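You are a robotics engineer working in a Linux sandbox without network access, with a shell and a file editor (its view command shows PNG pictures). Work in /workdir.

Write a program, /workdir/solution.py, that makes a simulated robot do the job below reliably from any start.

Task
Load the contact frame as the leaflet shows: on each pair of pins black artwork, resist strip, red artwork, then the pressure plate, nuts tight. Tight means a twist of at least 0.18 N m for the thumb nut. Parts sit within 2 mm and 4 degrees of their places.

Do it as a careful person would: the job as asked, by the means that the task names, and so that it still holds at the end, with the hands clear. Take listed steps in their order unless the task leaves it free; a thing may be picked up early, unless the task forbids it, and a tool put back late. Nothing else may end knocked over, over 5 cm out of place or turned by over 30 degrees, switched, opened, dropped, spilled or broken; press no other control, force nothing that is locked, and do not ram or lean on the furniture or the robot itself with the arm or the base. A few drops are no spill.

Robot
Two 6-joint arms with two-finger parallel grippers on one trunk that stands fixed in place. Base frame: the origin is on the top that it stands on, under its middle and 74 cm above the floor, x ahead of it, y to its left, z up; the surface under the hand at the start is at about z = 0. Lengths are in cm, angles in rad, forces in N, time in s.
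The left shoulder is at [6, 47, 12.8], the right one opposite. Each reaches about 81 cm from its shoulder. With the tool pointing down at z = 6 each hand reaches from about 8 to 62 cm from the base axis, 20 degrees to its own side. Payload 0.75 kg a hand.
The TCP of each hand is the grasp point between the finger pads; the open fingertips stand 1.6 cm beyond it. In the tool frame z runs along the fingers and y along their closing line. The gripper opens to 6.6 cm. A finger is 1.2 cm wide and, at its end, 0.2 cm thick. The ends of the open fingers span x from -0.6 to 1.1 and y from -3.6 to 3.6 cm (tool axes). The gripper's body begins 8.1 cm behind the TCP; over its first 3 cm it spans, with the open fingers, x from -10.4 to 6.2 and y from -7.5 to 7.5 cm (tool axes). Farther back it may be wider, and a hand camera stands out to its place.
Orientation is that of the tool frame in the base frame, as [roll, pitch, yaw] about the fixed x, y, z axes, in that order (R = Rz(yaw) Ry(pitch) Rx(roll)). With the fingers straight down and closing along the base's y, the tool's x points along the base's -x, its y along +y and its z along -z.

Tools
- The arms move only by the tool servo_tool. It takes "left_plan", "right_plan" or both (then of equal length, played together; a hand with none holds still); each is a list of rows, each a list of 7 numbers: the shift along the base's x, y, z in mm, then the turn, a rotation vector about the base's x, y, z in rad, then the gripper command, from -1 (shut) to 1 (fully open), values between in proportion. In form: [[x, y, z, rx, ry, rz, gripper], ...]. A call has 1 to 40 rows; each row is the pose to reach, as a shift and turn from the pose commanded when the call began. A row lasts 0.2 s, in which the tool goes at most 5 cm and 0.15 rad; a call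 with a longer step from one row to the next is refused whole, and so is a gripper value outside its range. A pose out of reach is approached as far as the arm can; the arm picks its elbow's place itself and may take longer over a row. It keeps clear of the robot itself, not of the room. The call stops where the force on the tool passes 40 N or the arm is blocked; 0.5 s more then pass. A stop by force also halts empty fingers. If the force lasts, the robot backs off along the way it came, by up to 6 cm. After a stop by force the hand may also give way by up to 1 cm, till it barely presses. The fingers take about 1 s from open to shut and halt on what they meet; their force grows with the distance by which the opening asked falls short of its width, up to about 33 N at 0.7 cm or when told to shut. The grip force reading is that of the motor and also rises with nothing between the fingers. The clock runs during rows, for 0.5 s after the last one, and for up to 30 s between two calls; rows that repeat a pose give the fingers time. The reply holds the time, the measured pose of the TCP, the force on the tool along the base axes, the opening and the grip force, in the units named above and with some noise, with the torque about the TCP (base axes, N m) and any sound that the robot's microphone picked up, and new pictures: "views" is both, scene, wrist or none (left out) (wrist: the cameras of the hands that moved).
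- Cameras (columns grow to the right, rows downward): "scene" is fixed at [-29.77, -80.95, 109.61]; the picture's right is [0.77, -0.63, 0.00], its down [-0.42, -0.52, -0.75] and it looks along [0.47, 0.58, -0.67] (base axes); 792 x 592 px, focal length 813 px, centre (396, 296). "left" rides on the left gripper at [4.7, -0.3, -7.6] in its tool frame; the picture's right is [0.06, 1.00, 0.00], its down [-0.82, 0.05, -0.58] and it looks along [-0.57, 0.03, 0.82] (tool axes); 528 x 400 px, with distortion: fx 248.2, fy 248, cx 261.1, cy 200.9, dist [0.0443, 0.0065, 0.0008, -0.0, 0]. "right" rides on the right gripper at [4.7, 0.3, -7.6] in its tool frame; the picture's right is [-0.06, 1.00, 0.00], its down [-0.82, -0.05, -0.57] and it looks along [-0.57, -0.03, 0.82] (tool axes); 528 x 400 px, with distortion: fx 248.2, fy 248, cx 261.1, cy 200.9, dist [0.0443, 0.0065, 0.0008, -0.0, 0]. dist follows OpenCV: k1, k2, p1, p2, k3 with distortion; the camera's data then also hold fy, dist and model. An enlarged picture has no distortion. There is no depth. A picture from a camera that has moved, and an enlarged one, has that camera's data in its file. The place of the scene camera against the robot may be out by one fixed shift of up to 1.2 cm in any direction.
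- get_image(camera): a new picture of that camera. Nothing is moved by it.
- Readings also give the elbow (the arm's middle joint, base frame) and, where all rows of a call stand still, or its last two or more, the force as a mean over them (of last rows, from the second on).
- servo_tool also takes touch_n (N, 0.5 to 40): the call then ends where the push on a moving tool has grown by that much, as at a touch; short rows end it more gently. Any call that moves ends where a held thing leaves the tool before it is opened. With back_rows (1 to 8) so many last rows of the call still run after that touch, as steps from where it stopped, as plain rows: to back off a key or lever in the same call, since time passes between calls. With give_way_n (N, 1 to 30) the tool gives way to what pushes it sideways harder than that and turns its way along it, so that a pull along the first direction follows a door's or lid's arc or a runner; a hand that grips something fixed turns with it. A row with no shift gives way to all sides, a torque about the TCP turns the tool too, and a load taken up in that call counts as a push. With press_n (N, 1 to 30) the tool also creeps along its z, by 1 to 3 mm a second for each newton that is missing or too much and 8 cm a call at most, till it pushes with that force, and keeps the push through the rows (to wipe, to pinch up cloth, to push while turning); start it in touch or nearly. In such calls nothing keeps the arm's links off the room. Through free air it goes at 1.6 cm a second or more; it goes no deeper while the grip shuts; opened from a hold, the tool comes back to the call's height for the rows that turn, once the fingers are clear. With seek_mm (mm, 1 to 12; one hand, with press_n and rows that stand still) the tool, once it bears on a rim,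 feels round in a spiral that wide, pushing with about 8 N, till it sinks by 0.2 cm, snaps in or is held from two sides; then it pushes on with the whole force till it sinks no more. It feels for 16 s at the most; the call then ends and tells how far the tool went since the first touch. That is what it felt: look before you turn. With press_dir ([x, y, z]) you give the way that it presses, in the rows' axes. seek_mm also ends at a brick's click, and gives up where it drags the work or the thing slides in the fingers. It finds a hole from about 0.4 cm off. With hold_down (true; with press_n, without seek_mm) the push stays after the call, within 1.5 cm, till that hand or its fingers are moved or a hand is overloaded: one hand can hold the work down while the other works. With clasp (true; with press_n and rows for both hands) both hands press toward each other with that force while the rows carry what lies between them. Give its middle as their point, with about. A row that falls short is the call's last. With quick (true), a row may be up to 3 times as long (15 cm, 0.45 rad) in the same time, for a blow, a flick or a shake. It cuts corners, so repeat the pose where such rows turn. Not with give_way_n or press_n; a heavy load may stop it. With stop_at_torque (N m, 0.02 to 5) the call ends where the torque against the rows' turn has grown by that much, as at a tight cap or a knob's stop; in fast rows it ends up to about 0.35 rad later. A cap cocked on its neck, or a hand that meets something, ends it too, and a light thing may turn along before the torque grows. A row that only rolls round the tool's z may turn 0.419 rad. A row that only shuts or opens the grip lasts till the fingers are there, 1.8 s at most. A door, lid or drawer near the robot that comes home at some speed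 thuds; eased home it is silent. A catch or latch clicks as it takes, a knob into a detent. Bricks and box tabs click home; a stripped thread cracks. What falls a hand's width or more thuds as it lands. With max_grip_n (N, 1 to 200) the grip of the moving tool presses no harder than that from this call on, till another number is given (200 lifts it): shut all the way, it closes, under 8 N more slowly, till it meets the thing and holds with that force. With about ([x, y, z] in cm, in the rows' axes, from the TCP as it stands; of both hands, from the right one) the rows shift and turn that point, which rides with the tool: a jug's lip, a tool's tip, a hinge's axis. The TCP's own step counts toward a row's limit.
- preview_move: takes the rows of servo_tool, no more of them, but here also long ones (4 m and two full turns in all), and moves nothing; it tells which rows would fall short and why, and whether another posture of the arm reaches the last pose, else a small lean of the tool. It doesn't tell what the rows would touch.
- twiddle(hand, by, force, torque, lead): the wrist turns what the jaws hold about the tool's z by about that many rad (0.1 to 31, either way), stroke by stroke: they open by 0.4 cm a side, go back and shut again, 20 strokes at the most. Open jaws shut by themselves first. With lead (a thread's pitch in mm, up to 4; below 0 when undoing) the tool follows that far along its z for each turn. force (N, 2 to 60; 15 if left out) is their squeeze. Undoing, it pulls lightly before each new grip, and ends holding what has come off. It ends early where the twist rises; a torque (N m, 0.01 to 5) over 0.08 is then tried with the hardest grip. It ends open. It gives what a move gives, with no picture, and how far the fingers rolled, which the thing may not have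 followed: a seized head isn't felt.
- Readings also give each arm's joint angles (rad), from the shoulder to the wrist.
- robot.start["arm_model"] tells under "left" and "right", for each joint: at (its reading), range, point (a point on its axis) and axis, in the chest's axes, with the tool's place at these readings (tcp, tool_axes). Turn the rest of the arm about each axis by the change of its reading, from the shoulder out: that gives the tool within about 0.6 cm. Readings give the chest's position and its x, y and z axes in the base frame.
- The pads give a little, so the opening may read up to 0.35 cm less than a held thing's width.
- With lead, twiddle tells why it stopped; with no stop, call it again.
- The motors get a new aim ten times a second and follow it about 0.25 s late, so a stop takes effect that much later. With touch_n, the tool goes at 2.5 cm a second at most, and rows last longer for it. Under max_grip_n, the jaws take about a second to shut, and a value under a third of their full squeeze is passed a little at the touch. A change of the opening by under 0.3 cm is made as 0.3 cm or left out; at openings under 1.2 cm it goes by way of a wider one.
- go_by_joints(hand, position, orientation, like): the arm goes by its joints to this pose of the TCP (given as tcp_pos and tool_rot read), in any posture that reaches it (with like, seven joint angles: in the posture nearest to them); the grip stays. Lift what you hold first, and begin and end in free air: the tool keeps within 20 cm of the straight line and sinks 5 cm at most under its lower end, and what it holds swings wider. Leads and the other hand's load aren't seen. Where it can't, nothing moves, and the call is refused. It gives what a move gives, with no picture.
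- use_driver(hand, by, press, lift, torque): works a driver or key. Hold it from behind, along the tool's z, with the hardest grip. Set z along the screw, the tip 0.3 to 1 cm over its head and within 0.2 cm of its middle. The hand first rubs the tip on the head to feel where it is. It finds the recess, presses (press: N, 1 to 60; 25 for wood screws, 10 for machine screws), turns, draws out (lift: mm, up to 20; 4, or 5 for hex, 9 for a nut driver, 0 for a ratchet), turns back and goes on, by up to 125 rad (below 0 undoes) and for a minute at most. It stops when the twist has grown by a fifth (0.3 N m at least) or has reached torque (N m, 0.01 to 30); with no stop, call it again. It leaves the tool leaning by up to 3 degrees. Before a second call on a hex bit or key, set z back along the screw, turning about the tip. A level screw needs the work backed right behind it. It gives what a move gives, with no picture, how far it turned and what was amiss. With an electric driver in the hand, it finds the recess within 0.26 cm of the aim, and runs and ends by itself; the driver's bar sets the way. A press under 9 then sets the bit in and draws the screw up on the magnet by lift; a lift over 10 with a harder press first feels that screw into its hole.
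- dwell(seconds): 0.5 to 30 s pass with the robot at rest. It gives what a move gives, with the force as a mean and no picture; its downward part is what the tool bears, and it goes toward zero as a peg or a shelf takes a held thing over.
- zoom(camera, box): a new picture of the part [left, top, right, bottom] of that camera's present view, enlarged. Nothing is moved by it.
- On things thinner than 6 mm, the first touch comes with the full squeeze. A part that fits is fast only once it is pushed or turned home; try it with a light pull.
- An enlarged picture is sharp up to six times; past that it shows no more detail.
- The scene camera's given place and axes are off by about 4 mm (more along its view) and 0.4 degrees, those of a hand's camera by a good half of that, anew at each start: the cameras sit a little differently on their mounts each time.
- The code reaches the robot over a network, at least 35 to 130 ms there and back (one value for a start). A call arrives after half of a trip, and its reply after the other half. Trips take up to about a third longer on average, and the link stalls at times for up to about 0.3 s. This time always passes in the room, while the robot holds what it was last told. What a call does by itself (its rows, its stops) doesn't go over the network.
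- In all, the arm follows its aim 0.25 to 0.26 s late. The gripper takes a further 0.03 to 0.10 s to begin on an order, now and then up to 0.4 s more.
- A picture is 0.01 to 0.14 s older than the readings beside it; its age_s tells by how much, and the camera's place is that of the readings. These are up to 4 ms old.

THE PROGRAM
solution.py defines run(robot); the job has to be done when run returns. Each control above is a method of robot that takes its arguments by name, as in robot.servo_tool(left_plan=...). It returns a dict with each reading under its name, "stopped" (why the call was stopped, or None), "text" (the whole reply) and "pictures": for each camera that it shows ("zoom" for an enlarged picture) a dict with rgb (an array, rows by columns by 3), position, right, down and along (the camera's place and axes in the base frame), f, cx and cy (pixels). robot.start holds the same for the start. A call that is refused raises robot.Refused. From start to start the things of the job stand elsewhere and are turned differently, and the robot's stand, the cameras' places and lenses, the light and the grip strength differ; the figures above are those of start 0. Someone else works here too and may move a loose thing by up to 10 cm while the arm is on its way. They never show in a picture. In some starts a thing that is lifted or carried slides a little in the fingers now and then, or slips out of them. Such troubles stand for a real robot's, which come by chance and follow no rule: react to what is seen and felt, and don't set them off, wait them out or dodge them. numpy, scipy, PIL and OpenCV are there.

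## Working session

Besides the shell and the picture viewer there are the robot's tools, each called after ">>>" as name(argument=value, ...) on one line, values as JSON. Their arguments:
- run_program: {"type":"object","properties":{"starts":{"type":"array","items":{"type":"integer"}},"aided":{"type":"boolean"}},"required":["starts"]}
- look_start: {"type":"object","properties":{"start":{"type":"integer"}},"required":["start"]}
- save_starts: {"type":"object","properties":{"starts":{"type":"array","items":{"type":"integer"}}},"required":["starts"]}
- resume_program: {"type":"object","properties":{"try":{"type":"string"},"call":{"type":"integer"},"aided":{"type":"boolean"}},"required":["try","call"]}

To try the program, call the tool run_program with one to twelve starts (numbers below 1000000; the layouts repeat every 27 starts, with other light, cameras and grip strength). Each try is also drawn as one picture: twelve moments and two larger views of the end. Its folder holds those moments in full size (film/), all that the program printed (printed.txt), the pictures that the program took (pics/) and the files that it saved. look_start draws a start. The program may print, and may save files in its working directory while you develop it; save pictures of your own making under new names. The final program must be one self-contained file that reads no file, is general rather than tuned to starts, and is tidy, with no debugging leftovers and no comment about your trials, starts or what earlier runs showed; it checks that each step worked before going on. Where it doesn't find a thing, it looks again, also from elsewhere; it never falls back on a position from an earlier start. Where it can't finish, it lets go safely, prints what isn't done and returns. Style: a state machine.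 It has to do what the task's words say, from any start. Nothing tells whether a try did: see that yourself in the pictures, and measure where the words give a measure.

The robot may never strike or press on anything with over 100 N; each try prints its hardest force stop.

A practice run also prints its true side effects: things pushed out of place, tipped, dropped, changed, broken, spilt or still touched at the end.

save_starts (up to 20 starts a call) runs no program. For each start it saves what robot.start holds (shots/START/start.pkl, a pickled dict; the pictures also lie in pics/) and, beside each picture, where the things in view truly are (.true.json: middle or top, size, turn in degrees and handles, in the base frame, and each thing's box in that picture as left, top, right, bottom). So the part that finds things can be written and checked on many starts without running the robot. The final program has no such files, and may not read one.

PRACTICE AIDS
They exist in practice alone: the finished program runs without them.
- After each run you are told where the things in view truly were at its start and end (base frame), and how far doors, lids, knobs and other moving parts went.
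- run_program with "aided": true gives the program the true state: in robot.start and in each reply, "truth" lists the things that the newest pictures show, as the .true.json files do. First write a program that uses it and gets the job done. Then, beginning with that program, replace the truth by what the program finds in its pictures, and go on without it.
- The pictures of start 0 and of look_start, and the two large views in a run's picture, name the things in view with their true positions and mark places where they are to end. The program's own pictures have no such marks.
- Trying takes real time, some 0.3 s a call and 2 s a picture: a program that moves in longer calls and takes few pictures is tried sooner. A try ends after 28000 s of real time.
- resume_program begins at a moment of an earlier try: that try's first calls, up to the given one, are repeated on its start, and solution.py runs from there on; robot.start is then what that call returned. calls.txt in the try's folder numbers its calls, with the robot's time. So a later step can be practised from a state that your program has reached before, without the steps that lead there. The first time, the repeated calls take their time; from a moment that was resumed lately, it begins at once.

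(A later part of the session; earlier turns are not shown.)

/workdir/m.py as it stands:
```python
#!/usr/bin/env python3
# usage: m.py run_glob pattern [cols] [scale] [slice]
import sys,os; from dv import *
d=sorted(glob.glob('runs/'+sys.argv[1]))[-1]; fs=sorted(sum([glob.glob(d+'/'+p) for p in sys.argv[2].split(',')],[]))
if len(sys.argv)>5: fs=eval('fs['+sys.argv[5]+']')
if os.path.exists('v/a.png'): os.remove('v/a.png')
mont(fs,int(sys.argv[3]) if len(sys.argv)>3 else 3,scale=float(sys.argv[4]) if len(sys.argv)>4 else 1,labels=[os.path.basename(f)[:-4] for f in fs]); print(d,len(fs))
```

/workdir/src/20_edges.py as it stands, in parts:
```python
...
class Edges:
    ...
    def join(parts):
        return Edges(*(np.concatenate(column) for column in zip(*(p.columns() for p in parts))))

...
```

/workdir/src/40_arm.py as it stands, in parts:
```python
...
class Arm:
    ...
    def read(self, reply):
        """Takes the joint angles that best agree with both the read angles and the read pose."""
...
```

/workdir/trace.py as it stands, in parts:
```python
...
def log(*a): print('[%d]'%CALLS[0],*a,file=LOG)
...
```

View /workdir/v/a.png

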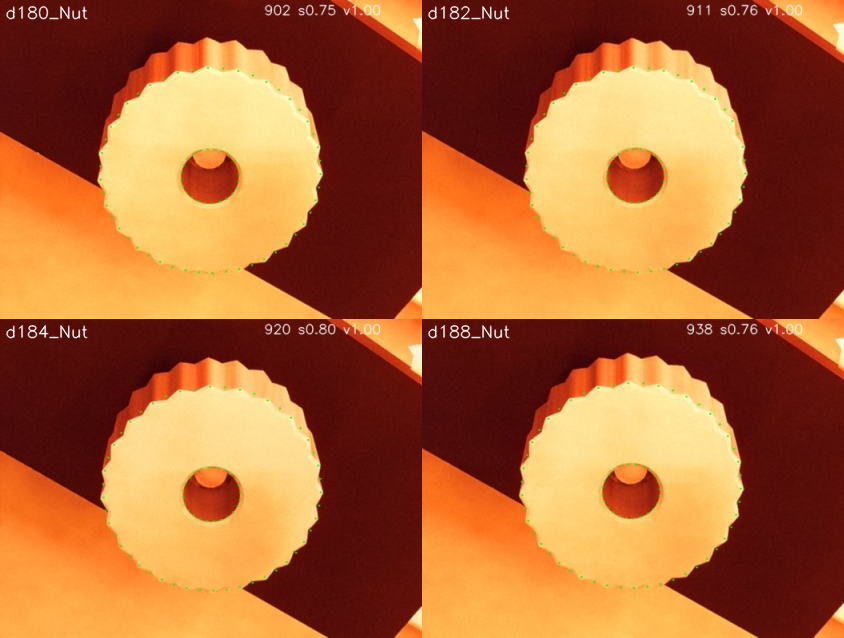

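```bash
cd /workdir; python3 m.py 052_start51 'd027*,d028*,d030*,d032*,d084*,d086*' 3 1; sed -n 260,380p runs/052_start51/log.txt | cut -c1-170 | grep -v Frame
```

```text
runs/052_start51 6
[429]    set_fingers (2.0,) -> 1.98 tips[36.87 14.93  3.12]
[430] CHECK t=531 left ('register pin', (5.6, -5.0, 1.2)) 
[433]    fit d088 Pin s0.83 v1.00 d15 [-0.01 -0.02 -0.02] [0.03 0.3  0.  ]
[433] FIND_PART t=532 left ('register pin', (-5.6, 5.0, 1.2)) 
[433] PICK t=532 left ('register pin', (-5.6, 5.0, 1.2)) register pin(23.2,47.3,0.40|70)
[434]    first_allowed left n78 k0 cost0.3 tips[23.2 47.3  2. ] head-5 lean12
[439]    fit d089 Pin s0.90 v1.00 d19 [-0.02  0.09  0.04] [ 0.2  -0.13  0.  ]
[443]    fit d090 Pin s0.88 v1.00 d15 [ 0.03 -0.03  0.01] [ 0.02 -0.01  0.  ]
[444]    settle miss 0.06 0.01
[445]    settle miss 0.14 0.14
[446]    set_fingers (0, 200.0) -> 0.67 tips[23.08 47.33  2.03]
[452]    fit d091 HeldPin s0.77 v1.00 d12 [ 0.06 -0.02  0.02] [ 0.34 -0.64 -0.  ]
[452] PLACE t=549 left ('register pin', (-5.6, 5.0, 1.2)) 
[453]    first_allowed left n23 k0 cost0.2 tips[25.5 25.   3.1] head-45 lean12
[458]    fit d092 HeldPin s0.76 v1.00 d12 [ 0.3  -0.63 -0.09] [-10.09  -4.83   0.15]
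[462]    fit d094 HeldPin s0.75 v1.00 d12 [-0.27  0.6   0.21] [10.07  4.51 -0.39]
[465]    settle miss 0.04 0.01
[466]    dip 0.99 mark[[-5.58, 5.1, 2.2]]
[467]    dip 0.60 mark[[-5.56, 5.11, 1.68]]
[469]    set_fingers (2.0,) -> 1.98 tips[25.5  24.95  3.11]
[470] CHECK t=569 left ('register pin', (-5.6, 5.0, 1.2)) 
[473]    fit d096 Pin s0.73 v1.00 d15 [-0.02  0.01  0.05] [ 0.12  0.51 -0.  ]
[473]    pin colour True [243. 118.  41.] 244.0 d15
[473] FIND_PART t=570 left ('register pin', (5.6, 5.0, 1.2)) 
[473] PICK t=570 left ('register pin', (5.6, 5.0, 1.2)) register pin(24.6,51.1,0.40|70)
[474]    first_allowed left n85 k0 cost0.3 tips[24.6 51.1  2. ] head10 lean12
[479]    fit d097 Pin s0.90 v1.00 d19 [ 0.09 -0.1   0.05] [ 0.2  -0.07  0.  ]
[483]    fit d098 Pin s0.92 v1.00 d15 [ 0.02 -0.02  0.01] [ 0.03 -0.01  0.  ]
[484]    settle miss 0.08 0.05
[485]    settle miss 0.08 0.11
[486]    set_fingers (0, 200.0) -> 0.69 tips[24.64 51.03  2.02]
[492]    fit d099 HeldPin s0.76 v1.00 d12 [ 0.08 -0.06  0.03] [-0.   -0.06 -0.  ]
[492] PLACE t=586 left ('register pin', (5.6, 5.0, 1.2)) 
[493]    first_allowed left n22 k0 cost0.3 tips[36.7 25.   3.1] head-30 lean12
[498]    fit d100 HeldPin s0.72 v1.00 d12 [ 0.04 -0.    0.02] [-0.1  -0.82 -0.  ]
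[502]    fit d102 HeldPin s0.77 v1.00 d12 [ 0.25 -0.36 -0.02] [-6.12 -4.16  0.23]
[503]    settle miss 0.05 0.03
[504]    dip 0.97 mark[[5.57, 4.97, 2.18]]
[505]    dip 0.58 mark[[5.58, 4.97, 2.16]]
[509]    fit d104 HeldPin s0.78 v1.00 d12 [0.04 0.08 0.02] [ 1.3  -0.66 -0.  ]
[510]    settle miss 0.03 0.05
[511]    dip 0.95 mark[[5.55, 5.06, 2.21]]
[512]    dip 0.61 mark[[5.56, 5.04, 2.2]]
[516]    fit d106 HeldPin s0.77 v1.00 d12 [-0.03  0.02  0.02] [ 0.3   0.56 -0.  ]
[519]    settle miss 0.05 0.07
[520]    dip 1.07 mark[[5.56, 5.0, 2.25]]
[521]    dip 0.65 mark[[5.55, 5.02, 2.24]]
[525]    fit d108 HeldPin s0.80 v1.00 d12 [-0.1   0.08 -0.  ] [ 1.38  1.7  -0.  ]
[527]    settle miss 0.04 0.00
[528]    dip 1.00 mark[[5.66, 4.96, 2.25]]
[529]    dip 0.65 mark[[5.7, 4.93, 2.24]]
[533]    fit d110 HeldPin s0.80 v1.00 d12 [ 0.07 -0.08  0.02] [-1.13 -1.09  0.15]
[535]    settle miss 0.02 0.06
[536]    dip 0.94 mark[[5.6, 5.0, 2.23]]
[537]    dip 0.63 mark[[5.63, 4.99, 2.23]]
[541]    fit d112 HeldPin s0.79 v1.00 d12 [-0.01  0.01  0.01] [0.26 0.22 0.  ]
[545]    settle miss 0.04 0.01
[546]    dip 1.01 mark[[5.49, 5.09, 2.27]]
[547]    dip 0.67 mark[[5.51, 5.08, 2.27]]
[547] RECOVER t=651 left ('register pin', (5.6, 5.0, 1.2)) 
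[547] TROUBLE the register pin does not go into its place
[549] PLACE t=654 left ('register pin', (5.6, 5.0, 1.2)) 
[550]    first_allowed left n22 k0 cost0.5 tips[36.6 25.   3. ] head-31 lean18
[555]    fit d114 HeldPin s0.75 v1.00 d12 [-0.08  0.09 -0.  ] [ 1.69  1.44 -0.  ]
[559]    fit d116 HeldPin s0.78 v1.00 d12 [ 0.11 -0.12  0.03] [-2.15 -2.01  0.15]
[560]    settle miss 0.03 0.05
[561]    dip 1.05 mark[[5.58, 5.06, 2.24]]
[562]    dip 0.64 mark[[5.6, 5.05, 2.23]]
[566]    fit d118 HeldPin s0.76 v1.00 d12 [ 0.02 -0.01  0.02] [-0.12 -0.25  0.  ]
[567]    settle miss 0.05 0.02
[568]    dip 1.02 mark[[5.58, 5.05, 2.28]]
[569]    dip 0.68 mark[[5.61, 5.02, 2.29]]
[573]    fit d120 HeldPin s0.74 v1.00 d12 [ 0.01 -0.01  0.01] [-0.07 -0.24  0.  ]
[576]    settle miss 0.07 0.08
[577]    dip 1.08 mark[[5.46, 5.1, 2.32]]
[578]    dip 0.72 mark[[5.45, 5.08, 2.3]]
[582]    fit d122 HeldPin s0.77 v1.00 d12 [-0.02  0.02  0.01] [ 0.15  0.23 -0.  ]
[583]    settle miss 0.02 0.02
[584]    dip 0.98 mark[[5.56, 5.03, 2.27]]
[585]    dip 0.67 mark[[5.58, 5.03, 2.26]]
[589]    fit d124 HeldPin s0.79 v1.00 d12 [-0.07  0.06 -0.01] [0.93 1.2  0.  ]
[591]    settle miss 0.06 0.09
[592]    dip 0.91 mark[[5.59, 5.06, 2.28]]
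[593]    dip 0.68 mark[[5.64, 5.04, 2.26]]
[597]    fit d126 HeldPin s0.74 v1.00 d12 [-0.04  0.05 -0.01] [ 1.04  0.92 -0.  ]
[598]    settle miss 0.05 0.03
[599]    dip 1.03 mark[[5.55, 5.03, 2.27]]
[600]    dip 0.67 mark[[5.6, 5.01, 2.25]]
[600] RECOVER t=711 left ('register pin', (5.6, 5.0, 1.2)) 
[600] TROUBLE the register pin does not go into its place
[602] PLACE t=714 left ('register pin', (5.6, 5.0, 1.2)) 
[603]    first_allowed left n22 k0 cost0.7 tips[36.7 25.1  2.9] head-61 lean16
[608]    fit d128 HeldPin s0.67 v1.00 d12 [-0.16  0.18  0.03] [3.33 2.77 0.  ]
[612]    fit d130 HeldPin s0.67 v1.00 d12 [-0.02  0.05  0.02] [0.74 0.3  0.  ]
[615]    settle miss 0.06 0.07
[616]    dip 1.07 mark[[5.59, 5.02, 2.17]]
[617]    dip 0.57 mark[[5.59, 5.06, 1.67]]
[619]    set_fingers (2.0,) -> 1.98 tips[36.75 25.02  3.03]
[620] CHECK t=732 left ('register pin', (5.6, 5.0, 1.2)) 
[623]    fit d132 Pin s0.75 v1.00 d15 [-0.    0.03  0.03] [-0.12 -0.21 -0.  ]
[623]    pin colour True [252. 122.  42.] 255.0 d15
[623] FIND_PART t=733 left ('black artwork', (0, -5.0, 2.4)) 
[623] PICK t=733 left ('black artwork', (0, -5.0, 2.4)) black artwork(40.8,-3.6,1.40|-90)
```

View /workdir/v/a.png

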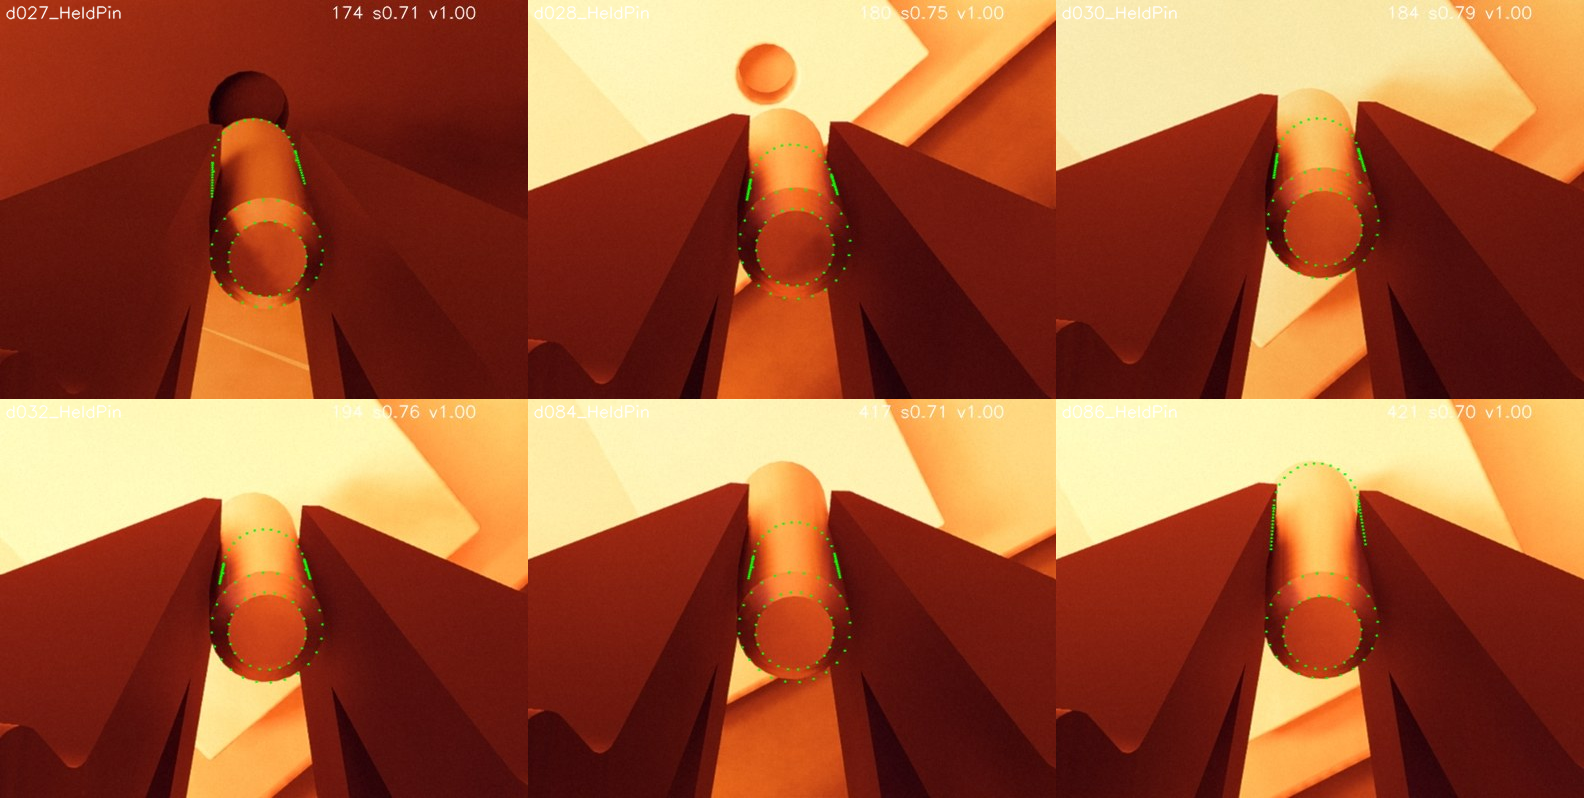

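```bash
cd /workdir; grep -n -B42 -A14 "TROUBLE the red" runs/052_start33/log.txt | cut -c1-170; for s in 33 40 42 44; do echo == $s; grep -n -B9 -A9 "TROUBLE the left hand is held" runs/052_start$s/log.txt | cut -c1-170; done
```

```text
341-[586]    set_fingers (0, 15.0) -> 4.95 tips[35.26 -5.2   0.87]
342-[591]    fit d132 Strip s0.74 v0.90 d10 [-0.01  0.02  0.04] [-0.41  0.12 -0.11]
343-[591] PLACE t=695 left ('red artwork', (0, 5.0, 2.9)) 
344-[592]    first_allowed left n2 k0 cost1.0 tips[29.6 24.8  3.1] head0 lean20
345-[596]    fit d133 Strip s0.70 v0.90 d10 [-0.   -0.02  0.  ] [ 0.37 -0.45 -0.01]
346-[596]    fit d134 Frame s0.83 v0.28 d21 [ 0.04 -0.18 -0.  ] [ 0.88 -0.24 -0.13]
347-[599]    fit d135 Strip s0.68 v0.90 d10 [ 0.01 -0.    0.01] [-0.12  0.14  0.04]
348-[599]    fit d136 Frame s0.79 v0.09 d16 [ 0.   -0.03  0.06] [ 0.06  0.2  -0.09]
349-[603]    settle miss 0.06 0.07
350-[604]    dip 0.80 mark[[-5.56, 4.99, 4.46], [5.64, 5.0, 4.32]]
351-[605]    dip 0.59 mark[[-5.63, 4.88, 4.49], [5.57, 4.93, 4.25]]
352-[607]    fit d137 Strip s0.64 v0.90 d10 [-0.01  0.    0.06] [ 0.09 -1.96 -0.04]
353-[610]    fit d138 Strip s0.69 v0.90 d10 [-0. -0. -0.] [-0.09 -0.04  0.02]
354-[610]    fit d139 Frame s0.76 v0.11 d16 [-0.03 -0.03 -0.03] [ 0.05 -0.17 -0.26]
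355-[612]    settle miss 0.04 0.06
356-[613]    dip 0.70 mark[[-5.7, 5.04, 4.3], [5.5, 5.06, 4.13]]
357-[614]    dip 0.42 mark[[-5.8, 5.05, 3.94], [5.4, 5.11, 3.66]]
358-[616]    fit d140 Strip s0.66 v0.90 d10 [-0.03  0.    0.23] [ 0.03 -6.76 -0.09]
359-[619]    fit d141 Strip s0.71 v0.90 d10 [ 0.01 -0.   -0.  ] [ 0.23 -0.07 -0.01]
360-[619]    fit d142 Frame s0.80 v0.15 d16 [-0.   -0.01  0.01] [ 0.11 -0.07 -0.05]
361-[620]    settle miss 0.03 0.01
362-[621]    dip 0.75 mark[[-5.76, 5.01, 4.46], [5.44, 5.04, 4.29]]
363-[622]    dip 0.58 mark[[-5.84, 5.02, 4.46], [5.35, 5.07, 4.2]]
364-[624]    fit d143 Strip s0.69 v0.90 d10 [0.05 0.   0.07] [ 0.77 -1.58  0.04]
365-[627]    fit d144 Strip s0.68 v0.89 d10 [ 0.   -0.    0.03] [-0.72 -0.27 -0.  ]
366-[627]    fit d145 Frame s0.80 v0.16 d16 [ 0.    0.   -0.04] [ 0.09 -0.08 -0.06]
367-[629]    settle miss 0.05 0.08
368-[630]    dip 0.68 mark[[-5.65, 5.01, 4.5], [5.55, 5.02, 4.41]]
369-[631]    dip 0.66 mark[[-5.72, 4.98, 4.52], [5.48, 5.03, 4.27]]
370-[633]    fit d146 Strip s0.63 v0.89 d10 [-0.01  0.    0.03] [ 0.41 -1.39 -0.  ]
371-[636]    fit d147 Strip s0.65 v0.87 d10 [ 0.01 -0.    0.04] [-0.53 -0.29 -0.02]
372-[636]    fit d148 Frame s0.82 v0.17 d16 [-0.02 -0.01 -0.04] [ 0.07 -0.04  0.03]
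373-[639]    settle miss 0.06 0.08
374-[640]    dip 0.67 mark[[-5.62, 4.99, 4.53], [5.58, 5.04, 4.41]]
375-[641]    dip 0.67 mark[[-5.73, 5.07, 4.55], [5.47, 5.09, 4.28]]
376-[643]    fit d149 Strip s0.68 v0.78 d10 [0.02 0.01 0.01] [ 0.01 -0.95  0.11]
377-[646]    fit d150 Strip s0.69 v0.78 d10 [-0.02 -0.01  0.01] [ 0.17 -0.38 -0.05]
378-[646]    fit d151 Frame s0.81 v0.18 d16 [-0.01 -0.    0.02] [ 0.1  -0.01 -0.06]
379-[651]    settle miss 0.02 0.07
380-[652]    dip 0.69 mark[[-5.67, 5.1, 4.25], [5.53, 5.08, 4.03]]
381-[654]    fit d152 Strip s0.72 v0.76 d10 [0.02 0.01 0.09] [-0.15 -2.57  0.05]
382-[654] RECOVER t=764 left ('red artwork', (0, 5.0, 2.9)) 
383:[654] TROUBLE the red artwork does not go into its place
384-[656] PLACE t=767 left ('red artwork', (0, 5.0, 2.9)) 
385-[657]    first_allowed left n2 k0 cost1.5 tips[33.7 24.5  3.2] head178 lean37
386-[661]    fit d153 Strip s0.79 v0.76 d10 [-0.    0.    0.03] [ 0.47 -0.41  0.  ]
387-[661]    fit d154 Frame s0.82 v0.20 d21 [ 0.06  0.08 -0.  ] [-0.93  0.28  0.65]
388-[664]    fit d155 Strip s0.70 v0.76 d10 [-0.   -0.    0.01] [ 0.05 -0.04  0.01]
389-[664]    fit d156 Frame s0.78 v0.19 d16 [ 0.01 -0.02  0.04] [-0.06 -0.06  0.07]
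390-[666]    settle miss 0.04 0.05
391-[667]    dip 0.70 mark[[5.53, 5.08, 3.87], [-5.67, 5.09, 4.02]]
392-[669]    fit d157 Strip s0.62 v0.76 d10 [-0.02 -0.01 -0.  ] [-0.12 -0.23 -0.09]
393-[671]    set_fingers (6.2,) -> 6.23 tips[33.82 24.59  3.16]
394-[672] CHECK t=786 left ('red artwork', (0, 5.0, 2.9)) 
395-[674]    fit d158 Strip s0.72 v1.00 d13 [ 0.    0.11 -0.16] [-0.19  0.06 -0.08]
396-[674]    sight RAISED the red artwork is not seen at [31.6 24.6  2.9]
397-[674]    sees_seated NO
== 33
464-[790] PICK t=903 right ('thumb nut', (0, 10.0, 4.0)) thumb nut(35.5,-12.3,0.00|0)
465-[793]    first_allowed left n10 k0 cost2.4 tips[ 35.6 -12.4   0.5] head135 lean28
466-[798]    fit d181 Nut s0.96 v1.00 d19 [-0.34 -0.48 -0.11] [0.18 0.1  0.  ]
467-[798]    sight nut at [ 35.21 -12.78  -0.11]
468-[802]    fit d182 Nut s0.91 v1.00 d13 [-0.    0.03 -0.12] [ 0.    0.03 -0.  ]
469-[802]    sight nut at [ 35.21 -12.75  -0.12]
470-[805]    settle miss 0.03 0.12
471-[808]    settle RAISED the left hand is held off [ 34.6 -12.1   1.8]
472-[808] RECOVER t=930 left ('thumb nut', (0, 10.0, 4.0)) thumb nut(35.2,-12.7,0.00|0)
473:[808] TROUBLE the left hand is held off [ 34.6 -12.1   1.8]
474-[810] FIND_PART t=932 left ('thumb nut', (0, 10.0, 4.0)) 
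475-[811]    first_allowed left n2 k0 cost2.9 tips[35.   1.1 17. ] head-90 lean-25
476-[815]    things thumb nut(35.2,-12.8,0.00|0)
477-[815] PICK t=940 left ('thumb nut', (0, 10.0, 4.0)) thumb nut(35.2,-12.8,0.00|0)
478-[816]    first_allowed left n9 k0 cost2.6 tips[ 35.1 -12.7   0.5] head-60 lean-35
479-[820]    fit d183 Nut s0.93 v1.00 d16 [ 0.03 -0.    0.03] [-0.49 -0.35  0.  ]
480-[820]    sight nut at [ 35.21 -12.76   0.03]
481-[824]    fit d184 Nut s0.92 v1.00 d12 [-0.01  0.02  0.07] [-0.25 -0.1  -0.  ]
482-[824]    sight nut at [ 35.2  -12.73   0.07]
== 40
222-[396] CHECK t=419 left ('resist strip', (0, 5.0, 2.6999999999999997)) 
223-[398]    fit d081 Strip s0.87 v1.00 d14 [ 0.01  0.05 -0.11] [-0.17 -1.02  0.03]
224-[398] FIND_PART t=420 left ('red artwork', (0, -5.0, 2.9)) 
225-[398] PICK t=420 left ('red artwork', (0, -5.0, 2.9)) red artwork(45.3,-1.0,1.40|-86)
226-[399]    first_allowed left n13 k0 cost1.2 tips[45.5 -3.   1. ] head94 lean30
227-[403]    fit d082 Strip s0.91 v1.00 d18 [ 0.01  0.04 -0.14] [ 0.15 -0.05 -0.02]
228-[406]    fit d083 Strip s0.87 v1.00 d12 [-0.01  0.   -0.08] [ 0.42 -0.    0.07]
229-[409]    settle RAISED the left hand is held off [45.5 -2.   3.4]
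230-[409] RECOVER t=432 left ('red artwork', (0, -5.0, 2.9)) red artwork(45.4,-1.0,1.40|-85)
231:[409] TROUBLE the left hand is held off [45.5 -2.   3.4]
232-[411] FIND_PART t=434 left ('red artwork', (0, -5.0, 2.9)) 
233-[412]    first_allowed left n6 k0 cost1.5 tips[40.6  2.  20.9] head150 lean30
234-[417]    things red artwork(45.4,-1.0,1.40|-86)
235-[417] PICK t=447 left ('red artwork', (0, -5.0, 2.9)) red artwork(45.4,-1.0,1.40|-86)
236-[418]    first_allowed left n13 k0 cost1.8 tips[45.3  1.   1. ] head94 lean20
237-[422]    fit d084 Strip s0.92 v0.89 d18 [-0.   -0.04 -0.19] [ 1.64 -0.34  0.19]
238-[425]    fit d085 Strip s0.89 v0.67 d11 [-0.02  0.02 -0.18] [ 0.19  0.18 -0.  ]
239-[425]    settle miss 0.12 0.28
240-[426]    settle miss 0.04 0.11
== 42
309-[546] FIND_PART t=585 left ('thumb nut', (0, 10.0, 4.0)) 
310-[546] PICK t=585 left ('thumb nut', (0, 10.0, 4.0)) thumb nut(21.6,-14.9,0.00|0)
311-[547]    first_allowed left n10 k0 cost1.7 tips[ 21.6 -15.    0.5] head75 lean28
312-[551]    fit d114 Nut s0.91 v1.00 d19 [ 0.06 -0.01 -0.09] [0.31 0.08 0.  ]
313-[551]    sight nut at [ 21.68 -14.95  -0.09]
314-[555]    fit d115 Nut s0.93 v1.00 d12 [ 0.02  0.01 -0.05] [ 0.02  0.02 -0.  ]
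315-[555]    sight nut at [ 21.7  -14.95  -0.05]
316-[559]    settle RAISED the left hand is held off [ 21.9 -14.1   3.3]
317-[559] RECOVER t=600 left ('thumb nut', (0, 10.0, 4.0)) thumb nut(21.7,-14.9,0.00|0)
318:[559] TROUBLE the left hand is held off [ 21.9 -14.1   3.3]
319-[561] FIND_PART t=602 left ('thumb nut', (0, 10.0, 4.0)) 
320-[562]    first_allowed left n3 k0 cost1.7 tips[21.9 -9.5 21.3] head90 lean30
321-[566]    things thumb nut(30.6,9.0,4.64|-0) thumb nut(21.7,-14.9,0.00|-0)
322-[566] PICK t=607 left ('thumb nut', (0, 10.0, 4.0)) thumb nut(21.7,-14.9,0.00|-0)
323-[567]    first_allowed left n10 k0 cost2.5 tips[ 21.7 -14.8   0.5] head-90 lean-35
324-[571]    fit d116 Nut s0.92 v0.88 d16 [ 0.01 -0.06 -0.04] [-0.34 -0.38  0.  ]
325-[571]    sight nut at [ 21.69 -14.98  -0.04]
326-[575]    fit d117 Nut s0.92 v1.00 d12 [0.02 0.   0.02] [-0.15 -0.16 -0.  ]
327-[575]    sight nut at [ 21.69 -14.94   0.02]
== 44
304-[514] FIND_PART t=538 left ('thumb nut', (0, 10.0, 4.0)) 
305-[514] PICK t=538 left ('thumb nut', (0, 10.0, 4.0)) thumb nut(24.5,-14.6,0.00|0)
306-[515]    first_allowed left n10 k0 cost1.7 tips[ 24.5 -14.7   0.5] head90 lean28
307-[519]    fit d114 Nut s0.92 v1.00 d19 [ 0.09 -0.17 -0.08] [ 0.19 -0.36  0.  ]
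308-[519]    sight nut at [ 24.54 -14.73  -0.08]
309-[523]    fit d115 Nut s0.94 v1.00 d13 [-0.01  0.01 -0.17] [ 0.01 -0.    0.  ]
310-[523]    sight nut at [ 24.53 -14.72  -0.17]
311-[529]    settle RAISED the left hand is held off [ 24.5 -13.8   3.3]
312-[529] RECOVER t=554 left ('thumb nut', (0, 10.0, 4.0)) thumb nut(24.5,-14.7,0.00|0)
313:[529] TROUBLE the left hand is held off [ 24.5 -13.8   3.3]
314-[531] FIND_PART t=556 left ('thumb nut', (0, 10.0, 4.0)) 
315-[532]    first_allowed left n3 k0 cost1.9 tips[24.6 -9.  21.1] head90 lean30
316-[536]    things thumb nut(24.5,-14.7,0.00|-0) thumb nut(30.2,9.5,4.82|-0)
317-[536] PICK t=561 left ('thumb nut', (0, 10.0, 4.0)) thumb nut(24.5,-14.7,0.00|-0)
318-[537]    first_allowed left n10 k0 cost2.5 tips[ 24.5 -14.6   0.5] head-90 lean-35
319-[541]    fit d116 Nut s0.98 v0.89 d17 [ 0.04 -0.04 -0.03] [-0.67  0.04 -0.  ]
320-[541]    sight nut at [ 24.54 -14.77  -0.03]
321-[545]    fit d117 Nut s0.89 v1.00 d12 [ 0.02 -0.04 -0.03] [-0.44 -0.19 -0.  ]
322-[545]    sight nut at [ 24.56 -14.77  -0.03]
```

```bash
cd /workdir; sed -n 523,531p runs/052_start44/calls.txt | cut -c1-400; echo; sed -n 404,411p runs/052_start40/calls.txt | cut -c1-400; sed -n 397,420p runs/052_start33/log.txt | cut -c1-170; python3 m.py 052_start33 'd136*,d137*,d140*,d141*,d142*,d143*,d151*,d152*,d158*' 3 0.9; cat x_resume.py
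```

```text
523 549.1 s zoom
524 549.9 s servo_tool
525 550.7 s servo_tool
526 551.5 s servo_tool
527 552.3 s servo_tool
528 553.0 s servo_tool
529 553.8 s servo_tool
530 555.4 s dwell
531 556.2 s servo_tool

404 428.2 s servo_tool
405 429.2 s dwell
406 429.3 s get_image
407 430.1 s servo_tool
408 430.9 s servo_tool
409 431.7 s servo_tool
410 433.3 s dwell
411 434.3 s servo_tool
[674]    sees_seated NO
[675]    first_allowed left n23 k0 cost0.2 tips[32.8 24.6 10.9] head0 lean15
[679]    fit d159 Strip s0.75 v0.94 d18 [-0.01  0.19 -0.14] [0.27 0.28 0.11]
[679] FIND_PART t=796 left ('pressure plate', (0, 0, 3.1999999999999997)) 
[679] PICK t=796 left ('pressure plate', (0, 0, 3.1999999999999997)) pressure plate(47.9,20.0,0.00|7)
[680]    first_allowed left n4 k0 cost0.5 tips[47.9 20.   1.3] head-173 lean15
[683]    fit d160 Plate s0.96 v0.72 d19 [0.   0.   0.06] [ 0.02 -0.31 -0.09]
[686]    fit d161 Plate s0.93 v0.67 d14 [0.03 0.02 0.03] [ 0.09 -0.49 -0.  ]
[686]    settle miss 0.09 0.22
[687]    settle miss 0.08 0.09
[688]    set_fingers (0, 200.0) -> 1.57 tips[47.78 20.1   1.26]
[693]    fit d162 Plate s0.86 v0.42 d12 [ 0.04 -0.    0.16] [ 0.01 -0.68 -0.08]
[693] PLACE t=812 left ('pressure plate', (0, 0, 3.1999999999999997)) 
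[694]    first_allowed left n2 k0 cost0.1 tips[31.7 19.6  4.5] head-0 lean14
[698]    fit d163 Plate s0.94 v0.42 d11 [-0.01 -0.    0.  ] [-0.   -0.02 -0.02]
[698]    fit d164 Frame s0.84 v0.37 d23 [-0.06  0.11 -0.08] [ 0.01 -0.05 -0.31]
[701]    fit d165 Plate s0.90 v0.42 d11 [-0.    0.01  0.  ] [-0.12  0.   -0.03]
[701]    fit d166 Frame s0.73 v0.32 d17 [ 0.03 -0.01  0.09] [-0.09  0.11 -0.11]
[708]    settle miss 0.05 0.03
[709]    dip 0.73 mark[[-0.09, 10.03, 4.96], [-0.06, -9.97, 4.76]]
[711]    fit d167 Plate s0.81 v0.42 d11 [-0.   -0.01 -0.  ] [ 0.07 -0.02  0.  ]
[715]    set_fingers (2.5999999999999996,) -> 2.56 tips[31.69 19.66  4.51]
[716] CHECK t=835 left ('pressure plate', (0, 0, 3.1999999999999997)) 
[718]    fit d168 Plate s0.88 v0.62 d15 [ 0.02 -0.04 -0.05] [-0.12  0.37  0.2 ]
runs/052_start33 9
def resumed(robot,n,filled,lift=4.):
    """A job set up in the middle of an earlier try (development only)."""
    now=robot.start; robot.start=pickle.load(open('/workdir/shots/%d/start.pkl'%n,'rb'))
    R=Counting(robot); job=Job(R); now=R.dwell(seconds=.5)
    for h in (job.main,job.helper):
        h.read(now); h.command=h.slack.command(h.q); h.grip=float(np.clip(2*h.opening/6.6-1,-1,1))
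    for s in job.bench.seats[:filled]: s.filled=True
    h=job.main; h.go(shift(z=lift)@h.tool); h.park()
    job.bench.frame.T=flat_pose(31,19,0,0); job.find_frame(); job.calibrate()
    return job
def tr(robot,name,near=None,cams=('left',)):
    for c in cams:
        t=[t for t in robot.get_image(camera=c)['truth'] if t['name']==name and (near is None or norm(np.array(t['centre'][:2])-near[:2])<5)]
        if t: return t[0]
```

View /workdir/v/a.png

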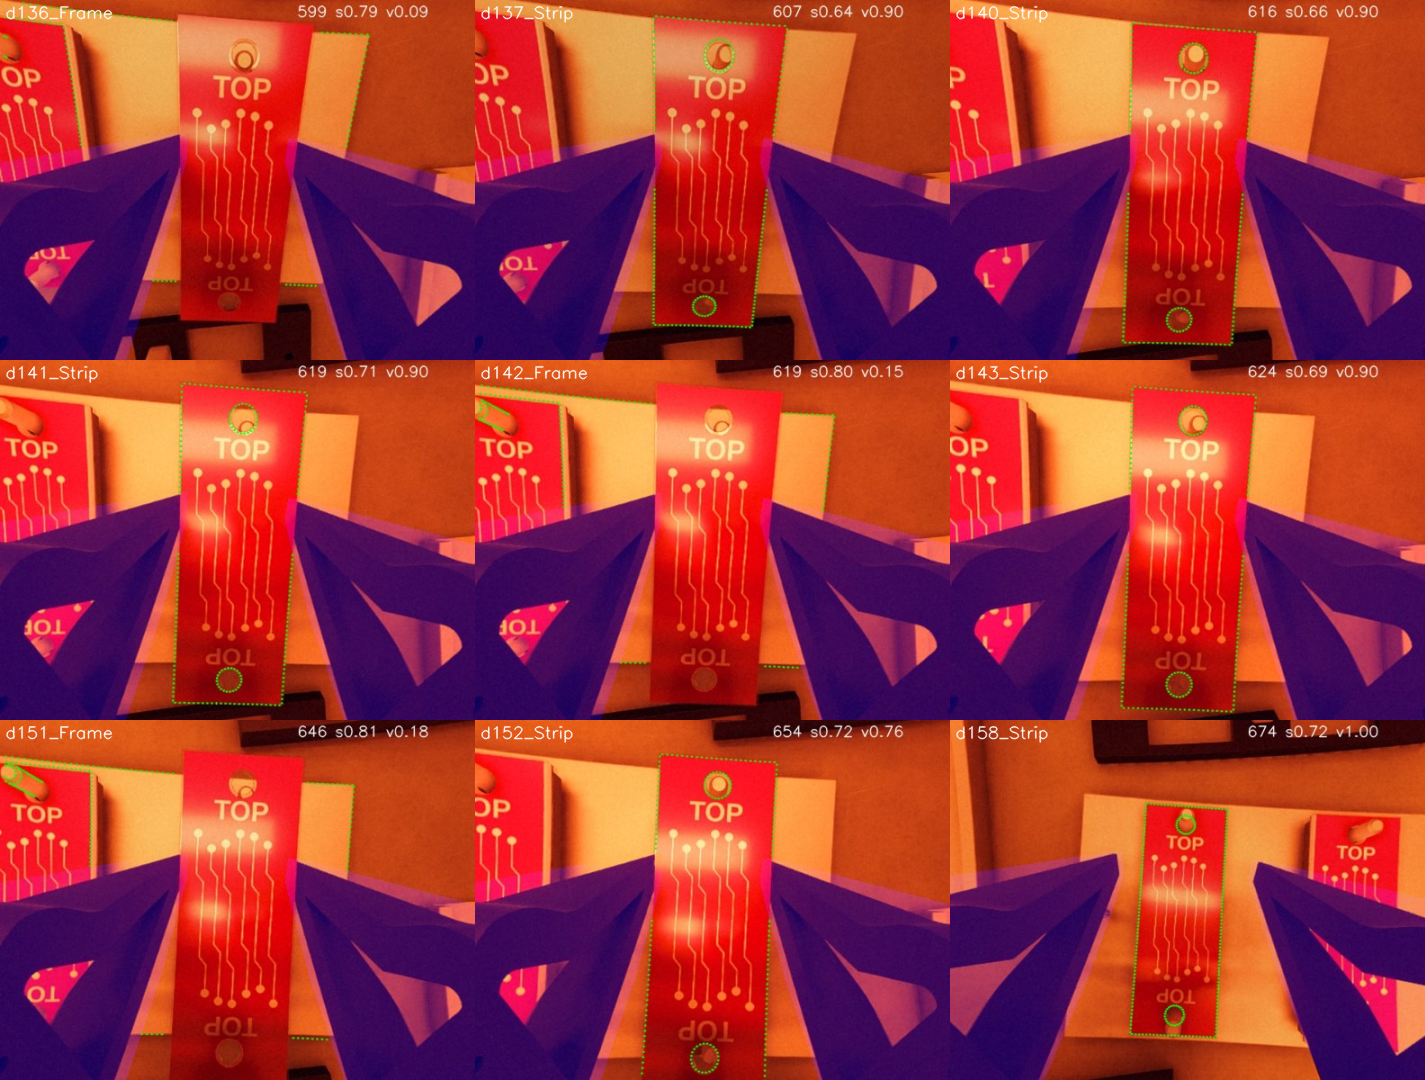

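```bash
cd /workdir; cat > st.py <<'E'
import sys,glob,re,collections
tot=collections.defaultdict(list)
for d in sorted(sum([glob.glob('runs/%s_start*'%r) for r in sys.argv[1:]],[])):
    try: L=open(d+'/log.txt').read().split('\n')
    except: continue
    cur=None; out=[]
    for l in L:
        m=re.match(r'\[\d+\] ([A-Z_]+) t=\d+ \w+ (\(.*\))?',l)
        if m:
            if m.group(1)=='PLACE':
                key=re.match(r"\('([a-z ]+)', (\(.*?\))",m.group(2)).groups()
                if not out or out[-1][0]!=key: out.append([key,0,0])
                cur=out[-1]
            else: cur=None
        elif cur and ' settle ' in l: cur[1]+=1
        elif cur and ' dip ' in l: cur[2]+=1
    print(d,' '.join('%s%d/%d'%(k[0][:3].replace('reg','pin').replace('thu','nut').replace('pre','pla'),a,b) for k,a,b in out))
    for k,a,b in out: tot[k[0]].append((a,b))
for k,v in tot.items(): print(k,len(v),'first dip',sum(b==1 for a,b in v),'first attempt',sum(a==1 for a,b in v),'max',max(a for a,b in v))
E
python3 st.py 052; python3 m.py 052_start33 'd134*,d136*,d154*,d156*' 2 1.3
```

```text
runs/052_start31 pin1/2 pin1/1 pin1/1 pin1/1 bla1/1 bla1/1 res1/1 res1/1 red1/1 red1/1 pla1/1 nut1/1 nut1/1
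runs/052_start33 pin1/1 pin1/1 pin1/2 pin1/1 bla1/1 bla4/7 res3/5 res4/4 red3/4 red7/12 pla1/1 nut1/1 nut1/1
runs/052_start38 pin1/1 pin1/1 pin1/1 pin1/1 bla1/1 bla1/1 res1/1 res1/1 red1/1 red1/1 pla1/1 nut1/1 nut1/1
runs/052_start39 pin1/1 pin2/3 pin1/2 pin1/1 bla1/1 bla1/2 res1/1 res1/1 red1/2 red1/1 pla1/1 nut1/1 nut1/1
runs/052_start40 pin1/2 pin2/4 pin1/1 pin1/1 bla1/1 bla1/1 res1/1 res1/1 red1/1 red1/1 pla1/2 nut1/1 nut1/1
runs/052_start42 pin1/2 pin1/1 pin1/2 pin1/2 bla1/1 bla1/1 res1/1 res1/1 red1/1 red1/1 pla1/1 nut1/2 nut1/2
runs/052_start43 pin1/2 pin1/1 pin1/1 pin1/2 bla1/1 bla1/1 res1/1 res1/1 red1/1 red1/2 pla1/2 nut1/1 nut1/1
runs/052_start44 pin1/1 pin1/1 pin1/1 pin1/1 bla1/2 bla1/1 res1/1 res1/1 red1/1 red1/1 pla1/1 nut1/1 nut1/1
runs/052_start46 pin1/1 pin1/2 pin1/1 pin1/1 bla1/1 bla1/1 res1/1 res1/1 red1/1 red1/1 pla1/2 nut1/1 nut1/1
runs/052_start48 pin1/1 pin1/1 pin1/2 pin1/1 bla1/1 bla1/1 res1/1 res1/1 red1/1 red1/1 pla1/1 nut1/1 nut1/1
runs/052_start49 pin1/2 pin1/1 pin1/1 pin1/1 bla1/2 bla1/2 res1/1 res1/1 red1/1 red1/1 pla1/2 nut1/2 nut1/1
runs/052_start51 pin4/8 pin25/50 pin1/2 pin13/26 bla1/1 bla1/1 res1/2 res1/1 red1/1 red1/1 pla1/1 nut1/1 nut1/2
register pin 48 first dip 30 first attempt 43 max 25
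black artwork 24 first dip 19 first attempt 23 max 4
resist strip 24 first dip 21 first attempt 22 max 4
red artwork 24 first dip 20 first attempt 22 max 7
pressure plate 12 first dip 8 first attempt 12 max 1
thumb nut 24 first dip 20 first attempt 24 max 1
runs/052_start33 4
```

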